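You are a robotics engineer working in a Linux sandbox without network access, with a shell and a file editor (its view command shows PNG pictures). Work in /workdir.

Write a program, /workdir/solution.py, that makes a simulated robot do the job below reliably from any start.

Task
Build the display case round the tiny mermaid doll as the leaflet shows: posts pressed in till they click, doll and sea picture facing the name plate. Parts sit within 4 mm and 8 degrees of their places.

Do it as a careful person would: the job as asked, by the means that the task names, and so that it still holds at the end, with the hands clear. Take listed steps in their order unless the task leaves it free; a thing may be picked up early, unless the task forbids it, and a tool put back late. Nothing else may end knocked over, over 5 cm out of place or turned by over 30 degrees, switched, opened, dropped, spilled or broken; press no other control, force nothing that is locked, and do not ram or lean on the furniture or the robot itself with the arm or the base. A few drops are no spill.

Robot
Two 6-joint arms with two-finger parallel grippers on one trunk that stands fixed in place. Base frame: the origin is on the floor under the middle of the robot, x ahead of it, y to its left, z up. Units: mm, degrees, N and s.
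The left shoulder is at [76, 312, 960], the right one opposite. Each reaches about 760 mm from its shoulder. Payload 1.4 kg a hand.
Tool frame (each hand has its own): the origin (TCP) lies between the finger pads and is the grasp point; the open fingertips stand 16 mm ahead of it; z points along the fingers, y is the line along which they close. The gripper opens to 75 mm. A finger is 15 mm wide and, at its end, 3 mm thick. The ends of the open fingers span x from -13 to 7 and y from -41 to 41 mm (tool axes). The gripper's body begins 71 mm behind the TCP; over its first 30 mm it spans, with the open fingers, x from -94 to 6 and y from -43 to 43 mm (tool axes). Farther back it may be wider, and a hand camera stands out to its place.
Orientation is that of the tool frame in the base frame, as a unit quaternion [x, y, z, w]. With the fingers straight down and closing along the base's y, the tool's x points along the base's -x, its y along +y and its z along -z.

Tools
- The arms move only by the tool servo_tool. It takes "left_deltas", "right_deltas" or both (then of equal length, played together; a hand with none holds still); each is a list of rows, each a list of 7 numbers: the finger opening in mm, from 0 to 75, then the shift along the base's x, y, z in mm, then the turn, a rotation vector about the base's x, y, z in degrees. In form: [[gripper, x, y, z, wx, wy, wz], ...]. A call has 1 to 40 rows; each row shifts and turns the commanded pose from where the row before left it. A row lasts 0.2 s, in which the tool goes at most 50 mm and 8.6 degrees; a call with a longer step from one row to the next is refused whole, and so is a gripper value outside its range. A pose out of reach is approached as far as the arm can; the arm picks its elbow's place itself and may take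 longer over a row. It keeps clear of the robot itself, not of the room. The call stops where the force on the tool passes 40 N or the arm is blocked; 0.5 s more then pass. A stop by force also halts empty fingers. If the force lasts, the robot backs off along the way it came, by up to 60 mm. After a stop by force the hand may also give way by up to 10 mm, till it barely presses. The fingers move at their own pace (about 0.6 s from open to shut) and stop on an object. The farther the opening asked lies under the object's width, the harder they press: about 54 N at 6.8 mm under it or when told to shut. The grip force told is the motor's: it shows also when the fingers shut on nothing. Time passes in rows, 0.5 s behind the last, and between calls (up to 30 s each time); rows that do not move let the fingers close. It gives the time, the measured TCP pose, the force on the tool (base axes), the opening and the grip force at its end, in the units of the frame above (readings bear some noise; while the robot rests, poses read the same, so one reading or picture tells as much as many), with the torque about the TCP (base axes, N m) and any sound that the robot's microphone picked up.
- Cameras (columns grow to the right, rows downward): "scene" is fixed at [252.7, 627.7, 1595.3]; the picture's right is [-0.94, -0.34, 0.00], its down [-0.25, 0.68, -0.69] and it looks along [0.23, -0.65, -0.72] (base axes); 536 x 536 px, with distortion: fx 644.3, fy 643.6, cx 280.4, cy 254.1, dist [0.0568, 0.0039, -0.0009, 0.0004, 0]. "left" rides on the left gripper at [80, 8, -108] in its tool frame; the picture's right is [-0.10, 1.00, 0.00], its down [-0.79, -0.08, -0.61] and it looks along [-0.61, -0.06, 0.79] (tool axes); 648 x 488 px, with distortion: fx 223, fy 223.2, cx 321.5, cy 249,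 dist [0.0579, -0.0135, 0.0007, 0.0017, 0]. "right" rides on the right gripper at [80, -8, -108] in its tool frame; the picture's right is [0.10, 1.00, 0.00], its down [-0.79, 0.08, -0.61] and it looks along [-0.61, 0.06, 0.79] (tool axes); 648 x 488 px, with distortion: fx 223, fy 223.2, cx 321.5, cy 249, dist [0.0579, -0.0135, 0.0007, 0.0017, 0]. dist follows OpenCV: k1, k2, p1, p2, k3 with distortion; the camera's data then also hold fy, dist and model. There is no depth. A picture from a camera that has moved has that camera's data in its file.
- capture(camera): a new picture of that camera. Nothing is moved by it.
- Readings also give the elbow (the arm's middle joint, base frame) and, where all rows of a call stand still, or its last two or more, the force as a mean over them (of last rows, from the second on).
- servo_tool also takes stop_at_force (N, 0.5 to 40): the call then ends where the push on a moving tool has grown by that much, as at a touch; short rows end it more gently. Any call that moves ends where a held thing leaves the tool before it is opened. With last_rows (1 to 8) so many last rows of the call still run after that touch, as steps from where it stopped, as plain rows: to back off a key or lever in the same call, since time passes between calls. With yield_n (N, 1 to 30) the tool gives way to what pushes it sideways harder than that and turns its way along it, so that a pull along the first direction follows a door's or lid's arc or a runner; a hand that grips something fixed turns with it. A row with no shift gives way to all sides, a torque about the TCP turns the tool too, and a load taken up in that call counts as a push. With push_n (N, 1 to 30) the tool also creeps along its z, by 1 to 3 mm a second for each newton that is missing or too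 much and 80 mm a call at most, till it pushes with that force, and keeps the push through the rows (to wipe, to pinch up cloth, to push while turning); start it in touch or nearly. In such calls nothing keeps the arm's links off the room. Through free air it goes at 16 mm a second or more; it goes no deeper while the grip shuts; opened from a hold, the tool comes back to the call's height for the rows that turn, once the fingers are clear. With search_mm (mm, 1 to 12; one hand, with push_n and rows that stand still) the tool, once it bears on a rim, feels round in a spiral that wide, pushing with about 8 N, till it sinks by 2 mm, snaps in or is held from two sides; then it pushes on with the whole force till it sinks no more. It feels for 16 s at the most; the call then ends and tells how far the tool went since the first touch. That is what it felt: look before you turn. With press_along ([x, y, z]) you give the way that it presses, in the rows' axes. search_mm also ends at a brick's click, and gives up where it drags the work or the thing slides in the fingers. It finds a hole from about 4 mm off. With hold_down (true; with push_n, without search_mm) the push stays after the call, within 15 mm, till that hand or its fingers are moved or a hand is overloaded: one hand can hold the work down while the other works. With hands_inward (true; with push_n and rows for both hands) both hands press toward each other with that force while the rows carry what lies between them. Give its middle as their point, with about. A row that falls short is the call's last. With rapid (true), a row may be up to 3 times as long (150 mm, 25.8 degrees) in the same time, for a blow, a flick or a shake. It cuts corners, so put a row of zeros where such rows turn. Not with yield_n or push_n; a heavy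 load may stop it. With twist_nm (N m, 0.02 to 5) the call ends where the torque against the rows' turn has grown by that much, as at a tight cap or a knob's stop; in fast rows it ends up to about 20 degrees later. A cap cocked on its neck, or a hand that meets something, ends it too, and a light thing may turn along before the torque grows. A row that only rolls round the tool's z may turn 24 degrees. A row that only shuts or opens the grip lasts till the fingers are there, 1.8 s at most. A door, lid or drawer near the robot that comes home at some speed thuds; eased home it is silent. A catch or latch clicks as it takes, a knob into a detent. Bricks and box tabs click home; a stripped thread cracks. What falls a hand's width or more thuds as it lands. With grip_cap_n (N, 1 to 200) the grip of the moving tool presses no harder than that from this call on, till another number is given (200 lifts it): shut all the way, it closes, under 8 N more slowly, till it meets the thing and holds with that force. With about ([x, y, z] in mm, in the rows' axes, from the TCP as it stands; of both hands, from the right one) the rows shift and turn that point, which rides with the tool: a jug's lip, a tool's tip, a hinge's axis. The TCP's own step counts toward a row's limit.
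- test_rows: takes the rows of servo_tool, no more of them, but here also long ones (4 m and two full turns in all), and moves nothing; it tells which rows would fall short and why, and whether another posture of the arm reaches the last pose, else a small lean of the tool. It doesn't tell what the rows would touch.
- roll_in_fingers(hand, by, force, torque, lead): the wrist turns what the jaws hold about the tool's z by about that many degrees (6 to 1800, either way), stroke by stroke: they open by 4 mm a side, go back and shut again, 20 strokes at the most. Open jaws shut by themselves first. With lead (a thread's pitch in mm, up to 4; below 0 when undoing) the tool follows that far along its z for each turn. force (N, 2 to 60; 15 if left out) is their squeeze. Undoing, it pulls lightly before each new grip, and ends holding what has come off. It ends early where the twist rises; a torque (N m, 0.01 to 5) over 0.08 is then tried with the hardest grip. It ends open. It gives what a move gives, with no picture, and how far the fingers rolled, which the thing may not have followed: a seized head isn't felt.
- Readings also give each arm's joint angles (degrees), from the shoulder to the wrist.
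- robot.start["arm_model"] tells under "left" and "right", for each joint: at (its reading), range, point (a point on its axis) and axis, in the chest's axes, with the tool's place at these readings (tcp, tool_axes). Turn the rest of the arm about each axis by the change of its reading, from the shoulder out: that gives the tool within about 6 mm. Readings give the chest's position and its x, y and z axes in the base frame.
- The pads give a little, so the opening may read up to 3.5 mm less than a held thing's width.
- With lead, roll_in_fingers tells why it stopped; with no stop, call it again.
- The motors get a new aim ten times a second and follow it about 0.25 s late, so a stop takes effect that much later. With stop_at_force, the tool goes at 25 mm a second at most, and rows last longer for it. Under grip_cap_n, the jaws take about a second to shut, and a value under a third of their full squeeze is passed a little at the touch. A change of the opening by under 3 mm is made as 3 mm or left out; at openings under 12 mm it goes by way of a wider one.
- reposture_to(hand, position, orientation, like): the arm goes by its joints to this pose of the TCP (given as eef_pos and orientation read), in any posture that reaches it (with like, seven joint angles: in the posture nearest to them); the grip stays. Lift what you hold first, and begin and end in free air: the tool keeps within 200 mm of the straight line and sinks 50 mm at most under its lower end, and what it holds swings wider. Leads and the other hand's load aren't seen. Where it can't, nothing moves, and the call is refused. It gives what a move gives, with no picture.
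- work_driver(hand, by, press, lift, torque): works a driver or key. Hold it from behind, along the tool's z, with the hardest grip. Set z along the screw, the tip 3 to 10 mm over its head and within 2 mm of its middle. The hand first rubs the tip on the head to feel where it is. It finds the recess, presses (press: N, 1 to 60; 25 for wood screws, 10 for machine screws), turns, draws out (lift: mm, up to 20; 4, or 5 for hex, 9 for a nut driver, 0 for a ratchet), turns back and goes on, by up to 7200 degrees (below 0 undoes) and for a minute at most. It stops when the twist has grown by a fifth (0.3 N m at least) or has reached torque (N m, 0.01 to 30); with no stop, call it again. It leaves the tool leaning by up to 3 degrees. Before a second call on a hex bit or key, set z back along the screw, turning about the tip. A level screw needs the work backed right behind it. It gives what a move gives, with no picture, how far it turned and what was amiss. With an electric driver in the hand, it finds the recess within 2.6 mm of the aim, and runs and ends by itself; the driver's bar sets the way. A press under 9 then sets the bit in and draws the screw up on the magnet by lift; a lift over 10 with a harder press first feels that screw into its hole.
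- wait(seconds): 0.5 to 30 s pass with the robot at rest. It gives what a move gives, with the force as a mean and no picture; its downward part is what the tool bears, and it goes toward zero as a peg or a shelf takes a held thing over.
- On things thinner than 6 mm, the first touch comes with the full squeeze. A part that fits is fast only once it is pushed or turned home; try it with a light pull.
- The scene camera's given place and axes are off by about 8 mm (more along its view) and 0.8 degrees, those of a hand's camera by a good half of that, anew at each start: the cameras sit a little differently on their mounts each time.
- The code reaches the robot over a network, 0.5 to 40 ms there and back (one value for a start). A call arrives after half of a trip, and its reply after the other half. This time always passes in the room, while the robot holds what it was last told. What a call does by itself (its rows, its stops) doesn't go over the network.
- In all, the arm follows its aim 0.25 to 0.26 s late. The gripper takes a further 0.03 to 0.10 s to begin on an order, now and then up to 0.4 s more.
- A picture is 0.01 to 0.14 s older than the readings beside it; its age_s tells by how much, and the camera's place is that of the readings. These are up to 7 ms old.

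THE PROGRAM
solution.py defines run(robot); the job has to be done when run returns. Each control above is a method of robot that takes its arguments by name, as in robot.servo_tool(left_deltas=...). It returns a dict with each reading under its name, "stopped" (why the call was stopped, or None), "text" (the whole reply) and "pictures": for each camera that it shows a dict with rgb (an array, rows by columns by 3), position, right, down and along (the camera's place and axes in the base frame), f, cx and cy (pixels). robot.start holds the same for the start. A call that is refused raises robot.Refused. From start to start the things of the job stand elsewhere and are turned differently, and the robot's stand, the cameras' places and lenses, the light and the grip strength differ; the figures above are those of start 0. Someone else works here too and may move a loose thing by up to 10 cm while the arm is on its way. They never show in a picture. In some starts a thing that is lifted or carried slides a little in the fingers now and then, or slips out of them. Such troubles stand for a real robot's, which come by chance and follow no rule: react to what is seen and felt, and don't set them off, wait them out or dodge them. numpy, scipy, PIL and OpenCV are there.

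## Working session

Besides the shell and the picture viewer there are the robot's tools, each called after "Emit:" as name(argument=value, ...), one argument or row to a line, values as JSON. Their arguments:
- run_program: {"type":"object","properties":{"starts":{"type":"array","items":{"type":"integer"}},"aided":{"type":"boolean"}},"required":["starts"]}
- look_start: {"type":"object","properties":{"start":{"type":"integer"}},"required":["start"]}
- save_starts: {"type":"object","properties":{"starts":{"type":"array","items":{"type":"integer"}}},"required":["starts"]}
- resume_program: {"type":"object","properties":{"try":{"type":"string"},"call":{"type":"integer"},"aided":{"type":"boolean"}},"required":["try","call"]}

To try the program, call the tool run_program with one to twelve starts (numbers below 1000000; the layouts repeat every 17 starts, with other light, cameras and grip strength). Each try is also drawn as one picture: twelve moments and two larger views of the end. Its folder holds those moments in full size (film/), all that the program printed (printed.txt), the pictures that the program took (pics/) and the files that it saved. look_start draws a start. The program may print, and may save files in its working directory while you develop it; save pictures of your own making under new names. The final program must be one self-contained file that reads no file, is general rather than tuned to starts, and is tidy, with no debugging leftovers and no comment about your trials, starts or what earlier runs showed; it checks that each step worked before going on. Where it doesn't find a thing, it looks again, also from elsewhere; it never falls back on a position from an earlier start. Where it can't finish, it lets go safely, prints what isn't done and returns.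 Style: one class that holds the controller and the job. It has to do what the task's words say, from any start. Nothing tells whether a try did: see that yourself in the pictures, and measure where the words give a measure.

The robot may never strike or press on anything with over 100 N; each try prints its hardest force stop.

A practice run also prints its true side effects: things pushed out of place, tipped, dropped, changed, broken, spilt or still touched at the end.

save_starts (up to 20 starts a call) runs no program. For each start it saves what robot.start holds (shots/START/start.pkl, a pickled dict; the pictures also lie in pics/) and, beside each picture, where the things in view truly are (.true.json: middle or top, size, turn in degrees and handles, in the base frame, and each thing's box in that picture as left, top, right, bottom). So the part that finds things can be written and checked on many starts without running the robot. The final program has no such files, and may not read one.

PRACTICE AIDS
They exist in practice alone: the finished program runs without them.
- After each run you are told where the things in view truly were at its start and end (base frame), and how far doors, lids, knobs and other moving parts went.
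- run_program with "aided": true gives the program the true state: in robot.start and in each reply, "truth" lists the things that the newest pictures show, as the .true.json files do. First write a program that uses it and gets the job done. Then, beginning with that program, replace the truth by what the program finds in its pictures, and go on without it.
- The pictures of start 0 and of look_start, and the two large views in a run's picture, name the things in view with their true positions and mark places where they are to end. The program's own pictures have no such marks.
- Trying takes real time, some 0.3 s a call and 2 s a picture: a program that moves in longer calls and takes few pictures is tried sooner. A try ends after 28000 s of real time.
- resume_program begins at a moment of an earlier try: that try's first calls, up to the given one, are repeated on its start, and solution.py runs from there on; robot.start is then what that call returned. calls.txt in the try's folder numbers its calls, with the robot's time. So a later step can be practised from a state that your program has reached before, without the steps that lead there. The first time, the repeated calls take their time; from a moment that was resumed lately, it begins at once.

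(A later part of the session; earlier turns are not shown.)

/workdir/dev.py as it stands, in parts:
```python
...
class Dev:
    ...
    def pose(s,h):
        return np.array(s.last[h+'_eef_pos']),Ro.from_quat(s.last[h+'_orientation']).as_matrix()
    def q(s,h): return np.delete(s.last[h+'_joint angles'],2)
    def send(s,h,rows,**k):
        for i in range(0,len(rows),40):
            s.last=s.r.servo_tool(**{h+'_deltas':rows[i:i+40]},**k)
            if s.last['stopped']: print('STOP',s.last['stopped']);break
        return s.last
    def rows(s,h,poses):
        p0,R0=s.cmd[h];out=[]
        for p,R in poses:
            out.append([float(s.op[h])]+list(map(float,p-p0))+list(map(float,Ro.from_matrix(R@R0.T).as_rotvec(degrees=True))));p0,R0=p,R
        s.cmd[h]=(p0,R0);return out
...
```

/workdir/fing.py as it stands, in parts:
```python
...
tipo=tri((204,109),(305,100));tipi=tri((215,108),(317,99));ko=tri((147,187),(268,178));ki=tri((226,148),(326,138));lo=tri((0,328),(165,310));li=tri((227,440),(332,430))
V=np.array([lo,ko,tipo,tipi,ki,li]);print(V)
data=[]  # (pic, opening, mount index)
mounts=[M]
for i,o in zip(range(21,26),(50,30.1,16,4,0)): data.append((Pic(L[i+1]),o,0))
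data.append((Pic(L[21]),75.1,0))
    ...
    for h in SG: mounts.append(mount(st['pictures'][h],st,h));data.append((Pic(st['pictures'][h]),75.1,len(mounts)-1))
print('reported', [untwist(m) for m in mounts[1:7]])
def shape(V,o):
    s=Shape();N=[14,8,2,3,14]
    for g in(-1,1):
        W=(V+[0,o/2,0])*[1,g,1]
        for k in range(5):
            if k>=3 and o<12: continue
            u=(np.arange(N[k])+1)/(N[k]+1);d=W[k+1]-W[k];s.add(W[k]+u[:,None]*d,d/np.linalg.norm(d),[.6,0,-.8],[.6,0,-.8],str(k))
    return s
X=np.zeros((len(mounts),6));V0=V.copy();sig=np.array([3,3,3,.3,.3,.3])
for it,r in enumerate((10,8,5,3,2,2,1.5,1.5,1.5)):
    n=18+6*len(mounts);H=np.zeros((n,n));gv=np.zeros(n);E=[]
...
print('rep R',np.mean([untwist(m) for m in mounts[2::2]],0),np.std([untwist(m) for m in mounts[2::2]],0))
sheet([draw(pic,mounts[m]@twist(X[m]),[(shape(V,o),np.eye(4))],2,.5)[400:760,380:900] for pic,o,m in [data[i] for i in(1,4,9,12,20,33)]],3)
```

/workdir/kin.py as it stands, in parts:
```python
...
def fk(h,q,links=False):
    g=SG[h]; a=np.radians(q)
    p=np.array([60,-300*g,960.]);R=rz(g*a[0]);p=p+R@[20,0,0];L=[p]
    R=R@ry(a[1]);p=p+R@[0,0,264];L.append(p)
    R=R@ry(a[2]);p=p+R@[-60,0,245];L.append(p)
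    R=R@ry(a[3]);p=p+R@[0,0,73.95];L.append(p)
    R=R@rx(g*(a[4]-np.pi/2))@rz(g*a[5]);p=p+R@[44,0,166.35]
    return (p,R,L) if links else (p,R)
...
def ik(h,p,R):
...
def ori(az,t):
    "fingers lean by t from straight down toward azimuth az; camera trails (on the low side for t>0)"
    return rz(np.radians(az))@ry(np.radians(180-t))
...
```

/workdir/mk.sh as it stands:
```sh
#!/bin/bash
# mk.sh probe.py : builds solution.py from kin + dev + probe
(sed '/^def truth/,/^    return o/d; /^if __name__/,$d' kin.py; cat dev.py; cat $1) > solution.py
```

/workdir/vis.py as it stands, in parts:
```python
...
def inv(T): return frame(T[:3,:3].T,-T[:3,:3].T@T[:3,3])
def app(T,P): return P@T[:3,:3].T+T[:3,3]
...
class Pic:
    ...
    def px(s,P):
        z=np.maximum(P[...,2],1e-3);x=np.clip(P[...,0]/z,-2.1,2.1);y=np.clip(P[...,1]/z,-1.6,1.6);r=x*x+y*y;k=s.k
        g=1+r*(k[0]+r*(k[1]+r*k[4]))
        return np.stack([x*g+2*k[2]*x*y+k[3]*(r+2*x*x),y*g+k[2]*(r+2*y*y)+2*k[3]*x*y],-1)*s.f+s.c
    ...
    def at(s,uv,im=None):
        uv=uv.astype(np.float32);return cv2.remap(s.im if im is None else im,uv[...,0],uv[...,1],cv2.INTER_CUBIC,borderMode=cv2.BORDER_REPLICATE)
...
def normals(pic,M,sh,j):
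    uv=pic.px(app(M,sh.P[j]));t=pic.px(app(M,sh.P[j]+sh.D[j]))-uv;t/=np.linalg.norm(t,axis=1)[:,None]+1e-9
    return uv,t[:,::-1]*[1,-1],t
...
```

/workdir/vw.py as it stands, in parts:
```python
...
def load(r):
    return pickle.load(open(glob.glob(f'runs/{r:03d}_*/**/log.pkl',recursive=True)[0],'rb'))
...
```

View /workdir/v/a.png

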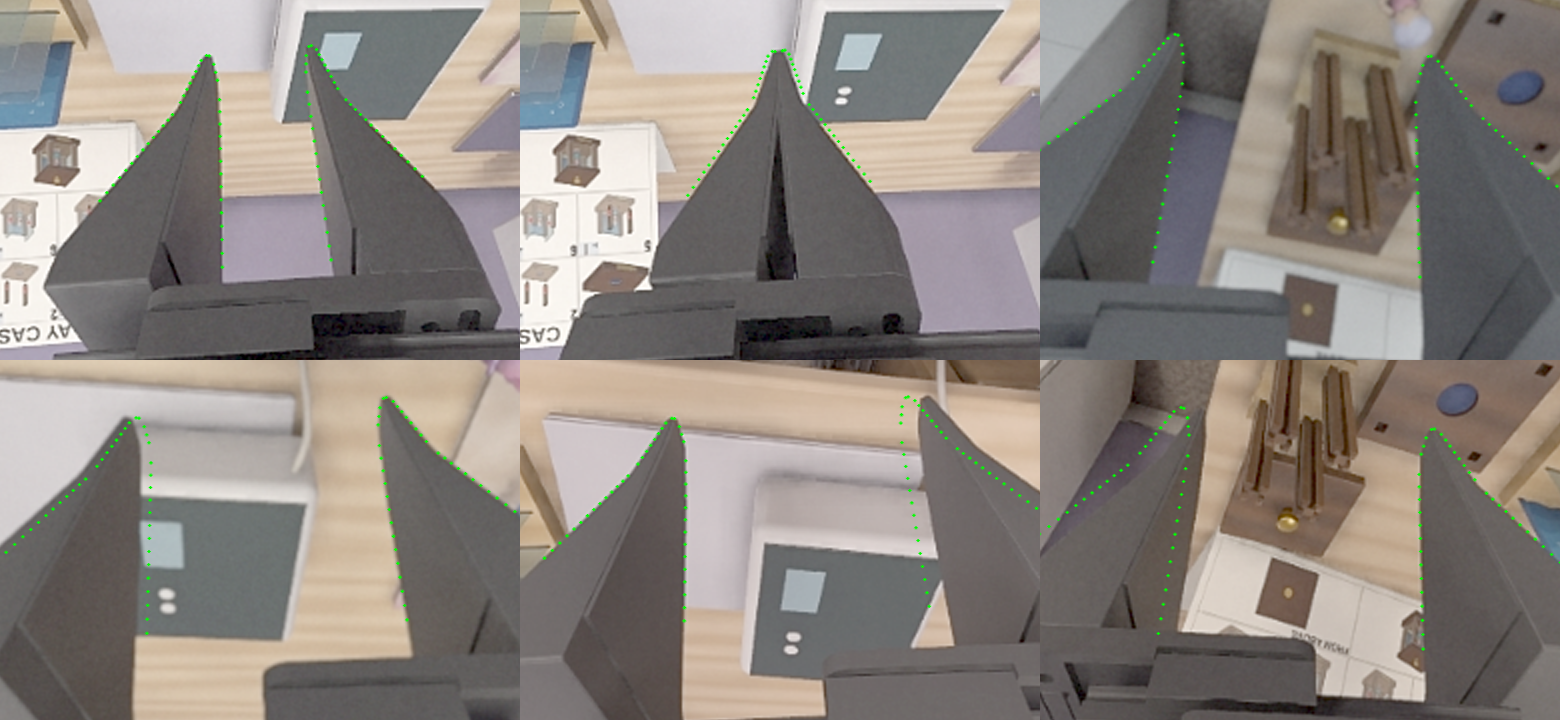

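```bash
cd /workdir; python3 - <<'E'
s=open('fing.py').read()
s=s.replace("for i,o in zip(range(21,26),(50,30.1,16,4,0))","for i,o in zip(range(21,25),(50,30.1,16,4))")
s=s.replace("V=np.array([lo,ko,tipo,tipi,ki,li]);print(V)","V=np.array([[6.98,20.69,-45.65],[6.41,7.46,-12.53],[5.92,2.84,15.57],[5.,0.42,16.04],[-5.88,-0.46,13.2],[-47.4,2.07,-31.72]])")
s=s.replace("for it,r in enumerate((10,8,5,3,2,2,1.5,1.5,1.5)):","""for pic,o,m in data[4:]:
    sh=shape(V,o);C=mounts[m];j=np.arange(len(sh.P));uv,nn,t=normals(pic,inv(C),sh,j);Q=app(inv(C),sh.P)
    g=np.stack(np.meshgrid(np.arange(-9,9.1,.75),np.arange(-9,9.1,.75),np.arange(-16,16.1,1.5)),-1).reshape(-1,3)
    u=pic.px(Q[None]-g[:,None]);sc=np.minimum(np.linalg.norm(pic.at(u+1.5*nn)-pic.at(u-1.5*nn),axis=2),30).mean(1);X[m,:3]=g[sc.argmax()]
for it,r in enumerate((3,2,2,2,2,2,1.5,1.5,1.5)):""").replace("sig=np.array([3,3,3,.3,.3,.3])","sig=np.array([3,3,5,.3,.3,.3])").replace("print('reported'","#").replace("(1,4,9,12,20,33)","(1,3,8,11,19,32)")
open('fing.py','w').write(s)
E
python3 fing.py
```

```text
[[  6.91  21.19 -45.43]
 [  6.62   7.46 -12.01]
 [  6.4    2.7   15.65]
 [  5.22   0.39  16.37]
 [ -6.27  -0.31  13.7 ]
 [-47.18   2.08 -31.94]]
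[0.06 0.08 0.1  0.05 0.07 0.06 0.07 0.1  0.13 0.07 0.08 0.08 0.25 0.07 0.19 0.09 0.1  0.1  0.12 0.06 0.22 0.1  0.16 0.07 0.08 0.11 0.27 0.08 0.26 0.07 0.11 0.08 0.1  0.07 0.12 0.14 0.22 0.1  0.15]
[-0.65 -0.52 -1.38  0.14  0.24  0.4 ] [ 0.56  0.22  0.52  0.08  0.02 -0.03] [-0.95 -0.27 -0.73 -0.09  0.14 -0.05] [3.15 3.   5.36 0.25 0.21 0.3 ]
true mounts L [  79.38    8.43 -107.14  -28.41  -31.3    91.72] [4.69 3.26 4.45 0.18 0.18 0.3 ]
true mounts R [  80.46   -8.66 -107.61  -30.73  -27.68   81.01] [3.53 3.04 4.2  0.26 0.31 0.28]
rep L [  79.92    7.92 -107.43  -28.46  -31.37   91.75] [0.94 0.8  0.14 0.08 0.08 0.06]
rep R [  79.9    -7.65 -107.21  -30.58  -27.72   81.13] [0.88 0.82 0.19 0.08 0.07 0.09]
```

```bash
cd /workdir
cat > p3.py <<'E'
def run(robot):
    d=Dev(robot);J=[];h='right'
    def rec(k): J.append((h,k,d.last['time'],ik(h,*d.cmd[h]),ik(h,*d.pose(h)),d.q(h),d.last[h+'_force'],d.last[h+'_torque'],d.pose(h)[0]))
    def goq(q,n=1,z=0,k='',**kw):
        q0=ik(h,*d.cmd[h]);d.send(h,d.rows(h,[fk(h,q0+(q-q0)*u) for u in np.arange(1,n+1)/n]+[fk(h,q)]*z),**kw);rec(k)
    try:
        q0=ik(h,np.array([430,0,930.]),ori(0,40));goq(q0-4,20,2);goq(q0,4,2)
        for i in list(range(1,16))+list(range(14,-26,-1)): goq(q0+i*.1,1,0,'step')
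        for i in range(5): goq(q0-4,2);goq(q0,2,3,'fast')
        for i in range(5): goq(q0-4,2);goq(q0,16,3,'slow')
        for i in range(4): d.last=robot.wait(seconds=3);rec('wait')
        for i in range(5):
            goq(q0-4*(-1)**i,2,0);P=[fk(h,q0+(-1)**k*a*np.array([.4,1.5,1.2,1,.9,.7])) for k,a in enumerate(np.linspace(2,.7,8)) for _ in (0,1)]+[fk(h,q0)]*2
            d.send(h,d.rows(h,P));rec('dither')
    finally: pickle.dump(J,open('J.pkl','wb'))
E
./mk.sh p3.py
```

```text
(no output)
```

Emit:
run_program(
  starts=[0],
)

```text
start 0: the program crashed; ended at 101 s after 83 calls; force stops 0; side effects: none; picture: runs/005_start0/film.png
truly, at the start (base frame, mm): case plinth middle [434.0, 11.0, 741.0], turned -99.0 degrees; sea backdrop middle [563.0, 155.0, 791.0], turned -97.0 degrees; clear pane middle [518.0, 160.0, 791.0], turned -97.0 degrees; clear pane middle [474.0, 165.0, 791.0], turned -97.0 degrees; clear pane middle [429.0, 171.0, 791.0], turned -97.0 degrees; tiny mermaid doll middle [354.0, -130.0, 778.0], turned -67.0 degrees; case lid middle [612.0, -113.0, 749.0], turned -99.0 degrees; grooved post middle [452.0, -93.0, 800.0], turned -89.0 degrees; grooved post middle [508.0, -92.0, 800.0], turned -89.0 degrees; grooved post middle [453.0, -137.0, 800.0], turned -89.0 degrees; grooved post middle [509.0, -136.0, 800.0], turned -89.0 degrees; post block middle [480.0, -115.0, 739.0], turned -89.0 degrees; photo printer middle [579.0, 487.0, 783.0], turned -9.0 degrees; closed laptop middle [550.0, 393.0, 738.0], turned -9.0 degrees; slotted block middle [496.0, 163.0, 740.0], turned -97.0 degrees
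truly, at the end (base frame, mm): case plinth middle [434.0, 11.0, 741.0], turned -99.0 degrees; sea backdrop middle [563.0, 155.0, 791.0], turned -97.0 degrees; clear pane middle [518.0, 160.0, 791.0], turned -97.0 degrees; clear pane middle [474.0, 165.0, 791.0], turned -97.0 degrees; clear pane middle [429.0, 171.0, 791.0], turned -97.0 degrees; tiny mermaid doll middle [354.0, -130.0, 778.0], turned -67.0 degrees; case lid middle [612.0, -113.0, 749.0], turned -99.0 degrees; grooved post middle [452.0, -93.0, 800.0], turned -89.0 degrees; grooved post middle [508.0, -92.0, 800.0], turned -89.0 degrees; grooved post middle [453.0, -137.0, 800.0], turned -89.0 degrees; grooved post middle [509.0, -136.0, 800.0], turned -89.0 degrees; post block middle [480.0, -115.0, 739.0], turned -89.0 degrees; slotted block middle [496.0, 163.0, 740.0], turned -97.0 degrees; photo printer middle [579.0, 487.0, 783.0], turned -9.0 degrees; closed laptop middle [550.0, 393.0, 738.0], turned -9.0 degrees; display case leaflet middle [840.0, -30.0, 863.0], turned -98.0 degrees
Traceback (most recent call last):
  File "solution.py", line 87, in run
    d.send(h,d.rows(h,P));rec('dither')
    ~~~~~~^^^^^^^^^^^^^^^
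  File "solution.py", line 46, in send
    s.last=s.r.servo_tool(**{h+'_deltas':rows[i:i+40]},**k)
           ~~~~~~~~~~~~~~^^^^^^^^^^^^^^^^^^^^^^^^^^^^^^^^^^
Refused: row 1 steps farther than a row can; nothing moved
```

```bash
cd /workdir; python3 -c "
import pickle,numpy as np
np.set_printoptions(precision=2,suppress=True,linewidth=200)
J=pickle.load(open('runs/005_start0/J.pkl','rb'));q0=J[1][3]
S=[j for j in J if j[1]=='step']
for k in range(6): print(k,' '.join('%.2f'%(j[4][k]-q0[k]) for j in S))
for j in J:
    if j[1] not in('','step'): print(j[1],j[4]-q0,j[8],j[6])
"
```

```text
0 -0.44 -0.30 -0.23 -0.18 0.02 -0.02 0.33 0.27 0.37 0.59 0.64 0.93 0.85 0.92 1.09 1.11 1.14 1.02 1.00 0.94 0.86 0.85 0.76 0.75 0.72 0.63 0.61 0.59 0.47 0.38 0.32 0.18 -0.03 -0.08 -0.16 -0.30 -0.44 -0.55 -0.66 -0.72 -0.79 -0.81 -0.88 -1.08 -1.14 -1.30 -1.28 -1.35 -1.53 -1.59 -1.62 -1.84 -1.95 -1.97 -2.17
1 -1.06 -0.92 -0.87 -0.53 -0.52 -0.49 -0.49 -0.41 -0.34 -0.16 -0.11 0.10 0.21 0.33 0.32 0.40 0.42 0.42 0.42 0.48 0.46 0.47 0.45 0.41 0.44 0.43 0.42 0.44 0.38 0.36 0.44 0.43 0.40 0.37 0.33 0.26 0.33 0.35 0.28 0.32 0.34 0.32 0.16 0.15 0.11 0.05 -0.02 -0.10 -0.19 -0.42 -0.50 -0.69 -0.68 -0.80 -0.86
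2 -0.53 -0.37 0.09 0.14 0.20 0.17 0.27 0.39 0.41 0.41 0.49 0.54 0.81 0.91 1.07 0.98 0.92 0.98 0.99 0.85 0.84 0.79 0.81 0.92 0.86 0.85 0.82 0.77 0.79 0.78 0.47 0.28 0.32 -0.21 -0.13 -0.09 -0.24 -0.33 -0.25 -0.36 -0.43 -0.44 -0.28 -0.63 -0.98 -0.92 -1.01 -1.07 -1.31 -1.07 -1.12 -1.12 -1.40 -1.70 -1.83
3 -0.55 -0.69 -0.58 -0.14 -0.28 -0.16 -0.11 0.01 0.07 0.20 0.23 0.38 0.49 0.88 0.70 0.83 1.02 0.98 0.97 1.13 1.13 1.17 1.15 0.97 0.96 0.96 0.99 1.02 0.76 0.58 0.66 0.76 0.49 0.53 0.38 0.22 0.28 0.29 -0.01 -0.20 -0.15 -0.15 -0.55 -0.44 -0.56 -0.74 -0.80 -0.88 -0.78 -1.30 -1.38 -1.36 -1.39 -1.58 -1.66
4 -0.91 -0.72 -0.60 -0.63 -0.47 -0.58 -0.15 -0.22 -0.03 0.13 0.24 0.54 0.50 0.58 0.55 0.67 0.68 0.70 0.69 0.62 0.59 0.58 0.57 0.63 0.59 0.57 0.56 0.55 0.57 0.57 0.58 0.48 0.18 0.19 0.05 0.02 -0.02 -0.25 -0.41 -0.47 -0.48 -0.52 -0.57 -0.69 -0.86 -1.10 -1.01 -1.02 -1.31 -1.34 -1.41 -1.64 -1.57 -1.65 -2.08
5 -0.35 -0.10 -0.04 0.11 0.12 0.15 0.41 0.57 0.54 0.55 0.72 0.92 0.86 1.18 1.23 1.38 1.33 1.20 1.19 1.28 1.21 1.20 1.23 0.81 0.66 0.69 0.67 0.65 0.57 0.55 0.32 0.06 0.11 0.17 -0.27 -0.21 -0.22 -0.39 -0.54 -0.77 -0.71 -0.85 -1.01 -0.87 -1.13 -1.51 -1.44 -1.45 -1.35 -1.66 -1.83 -1.78 -1.73 -2.01 -2.25
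fast [-0.16 -0.56 -0.99 -0.46 -0.93 -0.4 ] [433.9   5.4 940.4] [0.3, -1.4, 1.2]
fast [-0.35 -0.65 -0.47 -0.86 -1.1  -0.53] [434.1   3.9 938.6] [-0.3, -0.4, 0.5]
fast [-0.34 -1.32  0.04 -1.05 -0.72 -0.72] [433.7   2.  941.4] [0.8, -0.8, 1.3]
fast [-0.65 -0.77 -0.8  -1.06 -1.27 -0.82] [437.    3.7 941.7] [0.3, 0.2, 1.6]
fast [-0.38 -0.9  -0.56 -0.84 -1.04 -0.65] [434.6   3.8 941.1] [1.2, 0.7, 1.8]
slow [-0.51 -1.11 -0.62 -1.12 -0.91 -0.6 ] [436.5   3.6 943.7] [0.8, -0.6, 3.1]
slow [-0.47 -0.7  -0.95 -0.45 -1.06 -0.56] [435.2   3.5 941.2] [-0.2, -2.1, 1.1]
slow [-0.54 -1.25 -0.6  -1.13 -1.08 -0.86] [436.4   3.6 944.6] [2.0, -0.1, 3.2]
slow [-0.45 -1.03 -0.66 -0.61 -0.85 -0.17] [435.    3.  942.5] [0.0, -1.7, 1.8]
slow [-0.3  -0.65 -1.23 -0.37 -0.62 -0.08] [435.7   4.6 942.7] [0.7, -1.2, 1.3]
wait [-0.33 -0.7  -1.07 -0.5  -0.82 -0.18] [435.4   4.6 942.2] [0.9, -0.7, 2.4]
wait [-0.27 -0.66 -1.02 -0.5  -0.7  -0.13] [435.1   4.6 941.6] [0.6, -0.8, 3.1]
wait [-0.25 -0.53 -1.17 -0.26 -0.69 -0.06] [434.8   4.6 941.1] [-0.4, -1.4, 1.8]
wait [-0.29 -0.55 -1.03 -0.4  -0.71 -0.09] [434.9   4.3 940.6] [-1.0, -1.1, 1.5]
```

```bash
cd /workdir; python3 -c "
import pickle,numpy as np
from kin import *
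np.set_printoptions(precision=2,suppress=True,linewidth=200)
J=pickle.load(open('runs/005_start0/J.pkl','rb'));q0=J[1][3]
S=[j for j in J if j[1]=='step']
for k in range(6): print(k,' '.join('%.1f'%(j[5][k]-q0[k].round(1)) for j in S))
for k in range(3): print('xyz'[k],' '.join('%.1f'%(j[8][k]-J[1][8][k]) for j in S))
print(np.std([fk('right',j[5])[0]-j[8] for j in S],0),np.std([j[4]-j[5] for j in S],0))
for j in J:
    if j[1] not in('','step'): print(j[1],j[5]-q0)
"
```

```text
0 -0.4 -0.3 -0.2 -0.1 0.0 0.0 0.3 0.3 0.4 0.6 0.6 0.9 0.9 1.0 1.1 1.1 1.1 1.0 1.0 1.0 0.9 0.9 0.8 0.8 0.8 0.7 0.6 0.6 0.4 0.4 0.3 0.2 0.0 -0.1 -0.1 -0.3 -0.4 -0.5 -0.7 -0.7 -0.8 -0.8 -0.9 -1.1 -1.1 -1.3 -1.3 -1.4 -1.5 -1.6 -1.6 -1.8 -2.0 -2.0 -2.1
1 -1.1 -0.9 -0.9 -0.5 -0.5 -0.5 -0.5 -0.4 -0.3 -0.2 -0.1 0.2 0.2 0.4 0.4 0.4 0.4 0.4 0.5 0.4 0.5 0.4 0.4 0.4 0.4 0.4 0.4 0.4 0.4 0.4 0.4 0.4 0.4 0.4 0.4 0.4 0.4 0.4 0.3 0.3 0.3 0.3 0.3 0.1 0.1 0.1 0.0 -0.1 -0.2 -0.4 -0.4 -0.6 -0.6 -0.7 -0.7
2 -0.4 -0.4 0.1 0.1 0.1 0.2 0.3 0.3 0.4 0.4 0.4 0.5 0.9 0.9 0.9 0.9 0.9 0.9 0.9 0.9 0.9 0.9 0.9 0.9 0.9 0.9 0.8 0.8 0.8 0.7 0.5 0.4 0.3 -0.3 -0.3 -0.3 -0.3 -0.3 -0.3 -0.3 -0.4 -0.4 -0.5 -0.6 -1.0 -1.1 -1.1 -1.2 -1.2 -1.2 -1.2 -1.2 -1.5 -1.8 -2.0
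3 -0.8 -0.7 -0.7 -0.2 -0.2 -0.2 -0.2 0.0 0.0 0.1 0.2 0.4 0.4 0.8 0.8 0.8 0.9 1.0 1.0 1.0 1.0 1.0 1.0 0.9 0.9 0.9 0.9 0.9 0.7 0.6 0.5 0.5 0.5 0.5 0.5 0.3 0.3 0.2 0.0 -0.3 -0.3 -0.3 -0.4 -0.6 -0.6 -0.7 -0.8 -0.8 -1.0 -1.2 -1.3 -1.3 -1.3 -1.6 -1.6
4 -0.9 -0.8 -0.7 -0.6 -0.5 -0.5 -0.2 -0.1 0.0 0.2 0.2 0.5 0.6 0.6 0.6 0.6 0.6 0.6 0.6 0.6 0.6 0.6 0.6 0.6 0.6 0.6 0.6 0.6 0.6 0.6 0.5 0.5 0.2 0.1 0.1 0.0 0.0 -0.3 -0.4 -0.5 -0.4 -0.5 -0.6 -0.7 -0.9 -1.1 -1.0 -1.1 -1.3 -1.3 -1.4 -1.6 -1.7 -1.7 -2.0
5 -0.4 -0.2 -0.1 0.1 0.1 0.1 0.4 0.5 0.5 0.5 0.7 0.9 0.9 1.1 1.3 1.3 1.3 1.2 1.2 1.2 1.2 1.2 1.2 0.8 0.6 0.6 0.6 0.6 0.6 0.5 0.2 0.1 0.1 0.0 -0.3 -0.3 -0.3 -0.4 -0.7 -0.8 -0.8 -0.9 -1.0 -1.0 -1.2 -1.5 -1.4 -1.5 -1.4 -1.7 -1.8 -1.8 -1.8 -2.1 -2.2
x -0.7 -1.3 -3.2 -5.0 -5.6 -5.8 -7.4 -7.9 -8.4 -9.7 -10.1 -11.8 -12.7 -14.3 -15.3 -15.3 -15.8 -15.2 -15.1 -14.9 -14.5 -14.4 -14.0 -13.7 -13.4 -12.9 -12.8 -12.6 -11.3 -10.3 -9.2 -8.3 -7.1 -5.2 -4.8 -3.8 -2.8 -2.4 -1.5 -0.4 0.0 0.1 1.0 2.7 4.2 5.0 5.5 6.3 7.3 8.3 8.7 9.5 11.1 12.6 13.6
y -0.2 0.3 -1.3 -2.2 -1.1 -1.3 -0.4 -1.2 -1.3 -0.6 -0.8 -0.2 -1.9 -2.9 -1.8 -1.9 -2.1 -3.1 -3.2 -3.4 -3.8 -3.8 -4.3 -4.7 -4.7 -5.2 -5.3 -5.3 -5.5 -5.5 -5.3 -5.8 -5.8 -4.4 -4.8 -5.3 -5.8 -5.8 -5.7 -5.3 -5.6 -5.7 -5.5 -5.6 -4.4 -4.9 -4.4 -4.5 -4.4 -4.3 -4.1 -5.0 -4.9 -3.7 -3.6
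z -1.0 -2.7 -5.9 -9.7 -9.8 -10.1 -10.5 -12.0 -12.7 -14.1 -14.9 -16.9 -19.5 -21.5 -22.1 -22.3 -22.4 -22.7 -22.7 -22.7 -22.5 -22.3 -22.3 -22.3 -22.2 -22.1 -21.9 -21.8 -21.1 -20.6 -19.5 -18.6 -18.4 -15.2 -15.2 -14.7 -14.4 -14.3 -13.9 -13.3 -13.1 -12.9 -12.0 -10.1 -7.7 -7.4 -6.1 -5.0 -3.2 -1.9 -0.9 0.5 2.2 5.3 6.4
[0.23 0.23 0.31] [0.04 0.05 0.09 0.1  0.06 0.05]
fast [-0.21 -0.63 -0.87 -0.56 -0.89 -0.35]
fast [-0.31 -0.63 -0.57 -0.76 -1.09 -0.55]
fast [-0.31 -1.23  0.03 -0.96 -0.59 -0.65]
fast [-0.71 -0.83 -0.77 -1.06 -1.29 -0.85]
fast [-0.31 -0.83 -0.57 -0.76 -0.99 -0.65]
slow [-0.51 -1.13 -0.67 -1.06 -0.79 -0.65]
slow [-0.51 -0.83 -0.77 -0.66 -1.09 -0.55]
slow [-0.51 -1.13 -0.77 -0.96 -0.99 -0.75]
slow [-0.41 -1.03 -0.67 -0.66 -0.79 -0.15]
slow [-0.31 -0.73 -1.17 -0.46 -0.69 -0.15]
wait [-0.31 -0.63 -1.17 -0.46 -0.69 -0.15]
wait [-0.31 -0.63 -1.07 -0.46 -0.69 -0.15]
wait [-0.31 -0.63 -1.07 -0.46 -0.69 -0.15]
wait [-0.21 -0.63 -0.97 -0.46 -0.69 -0.05]
```

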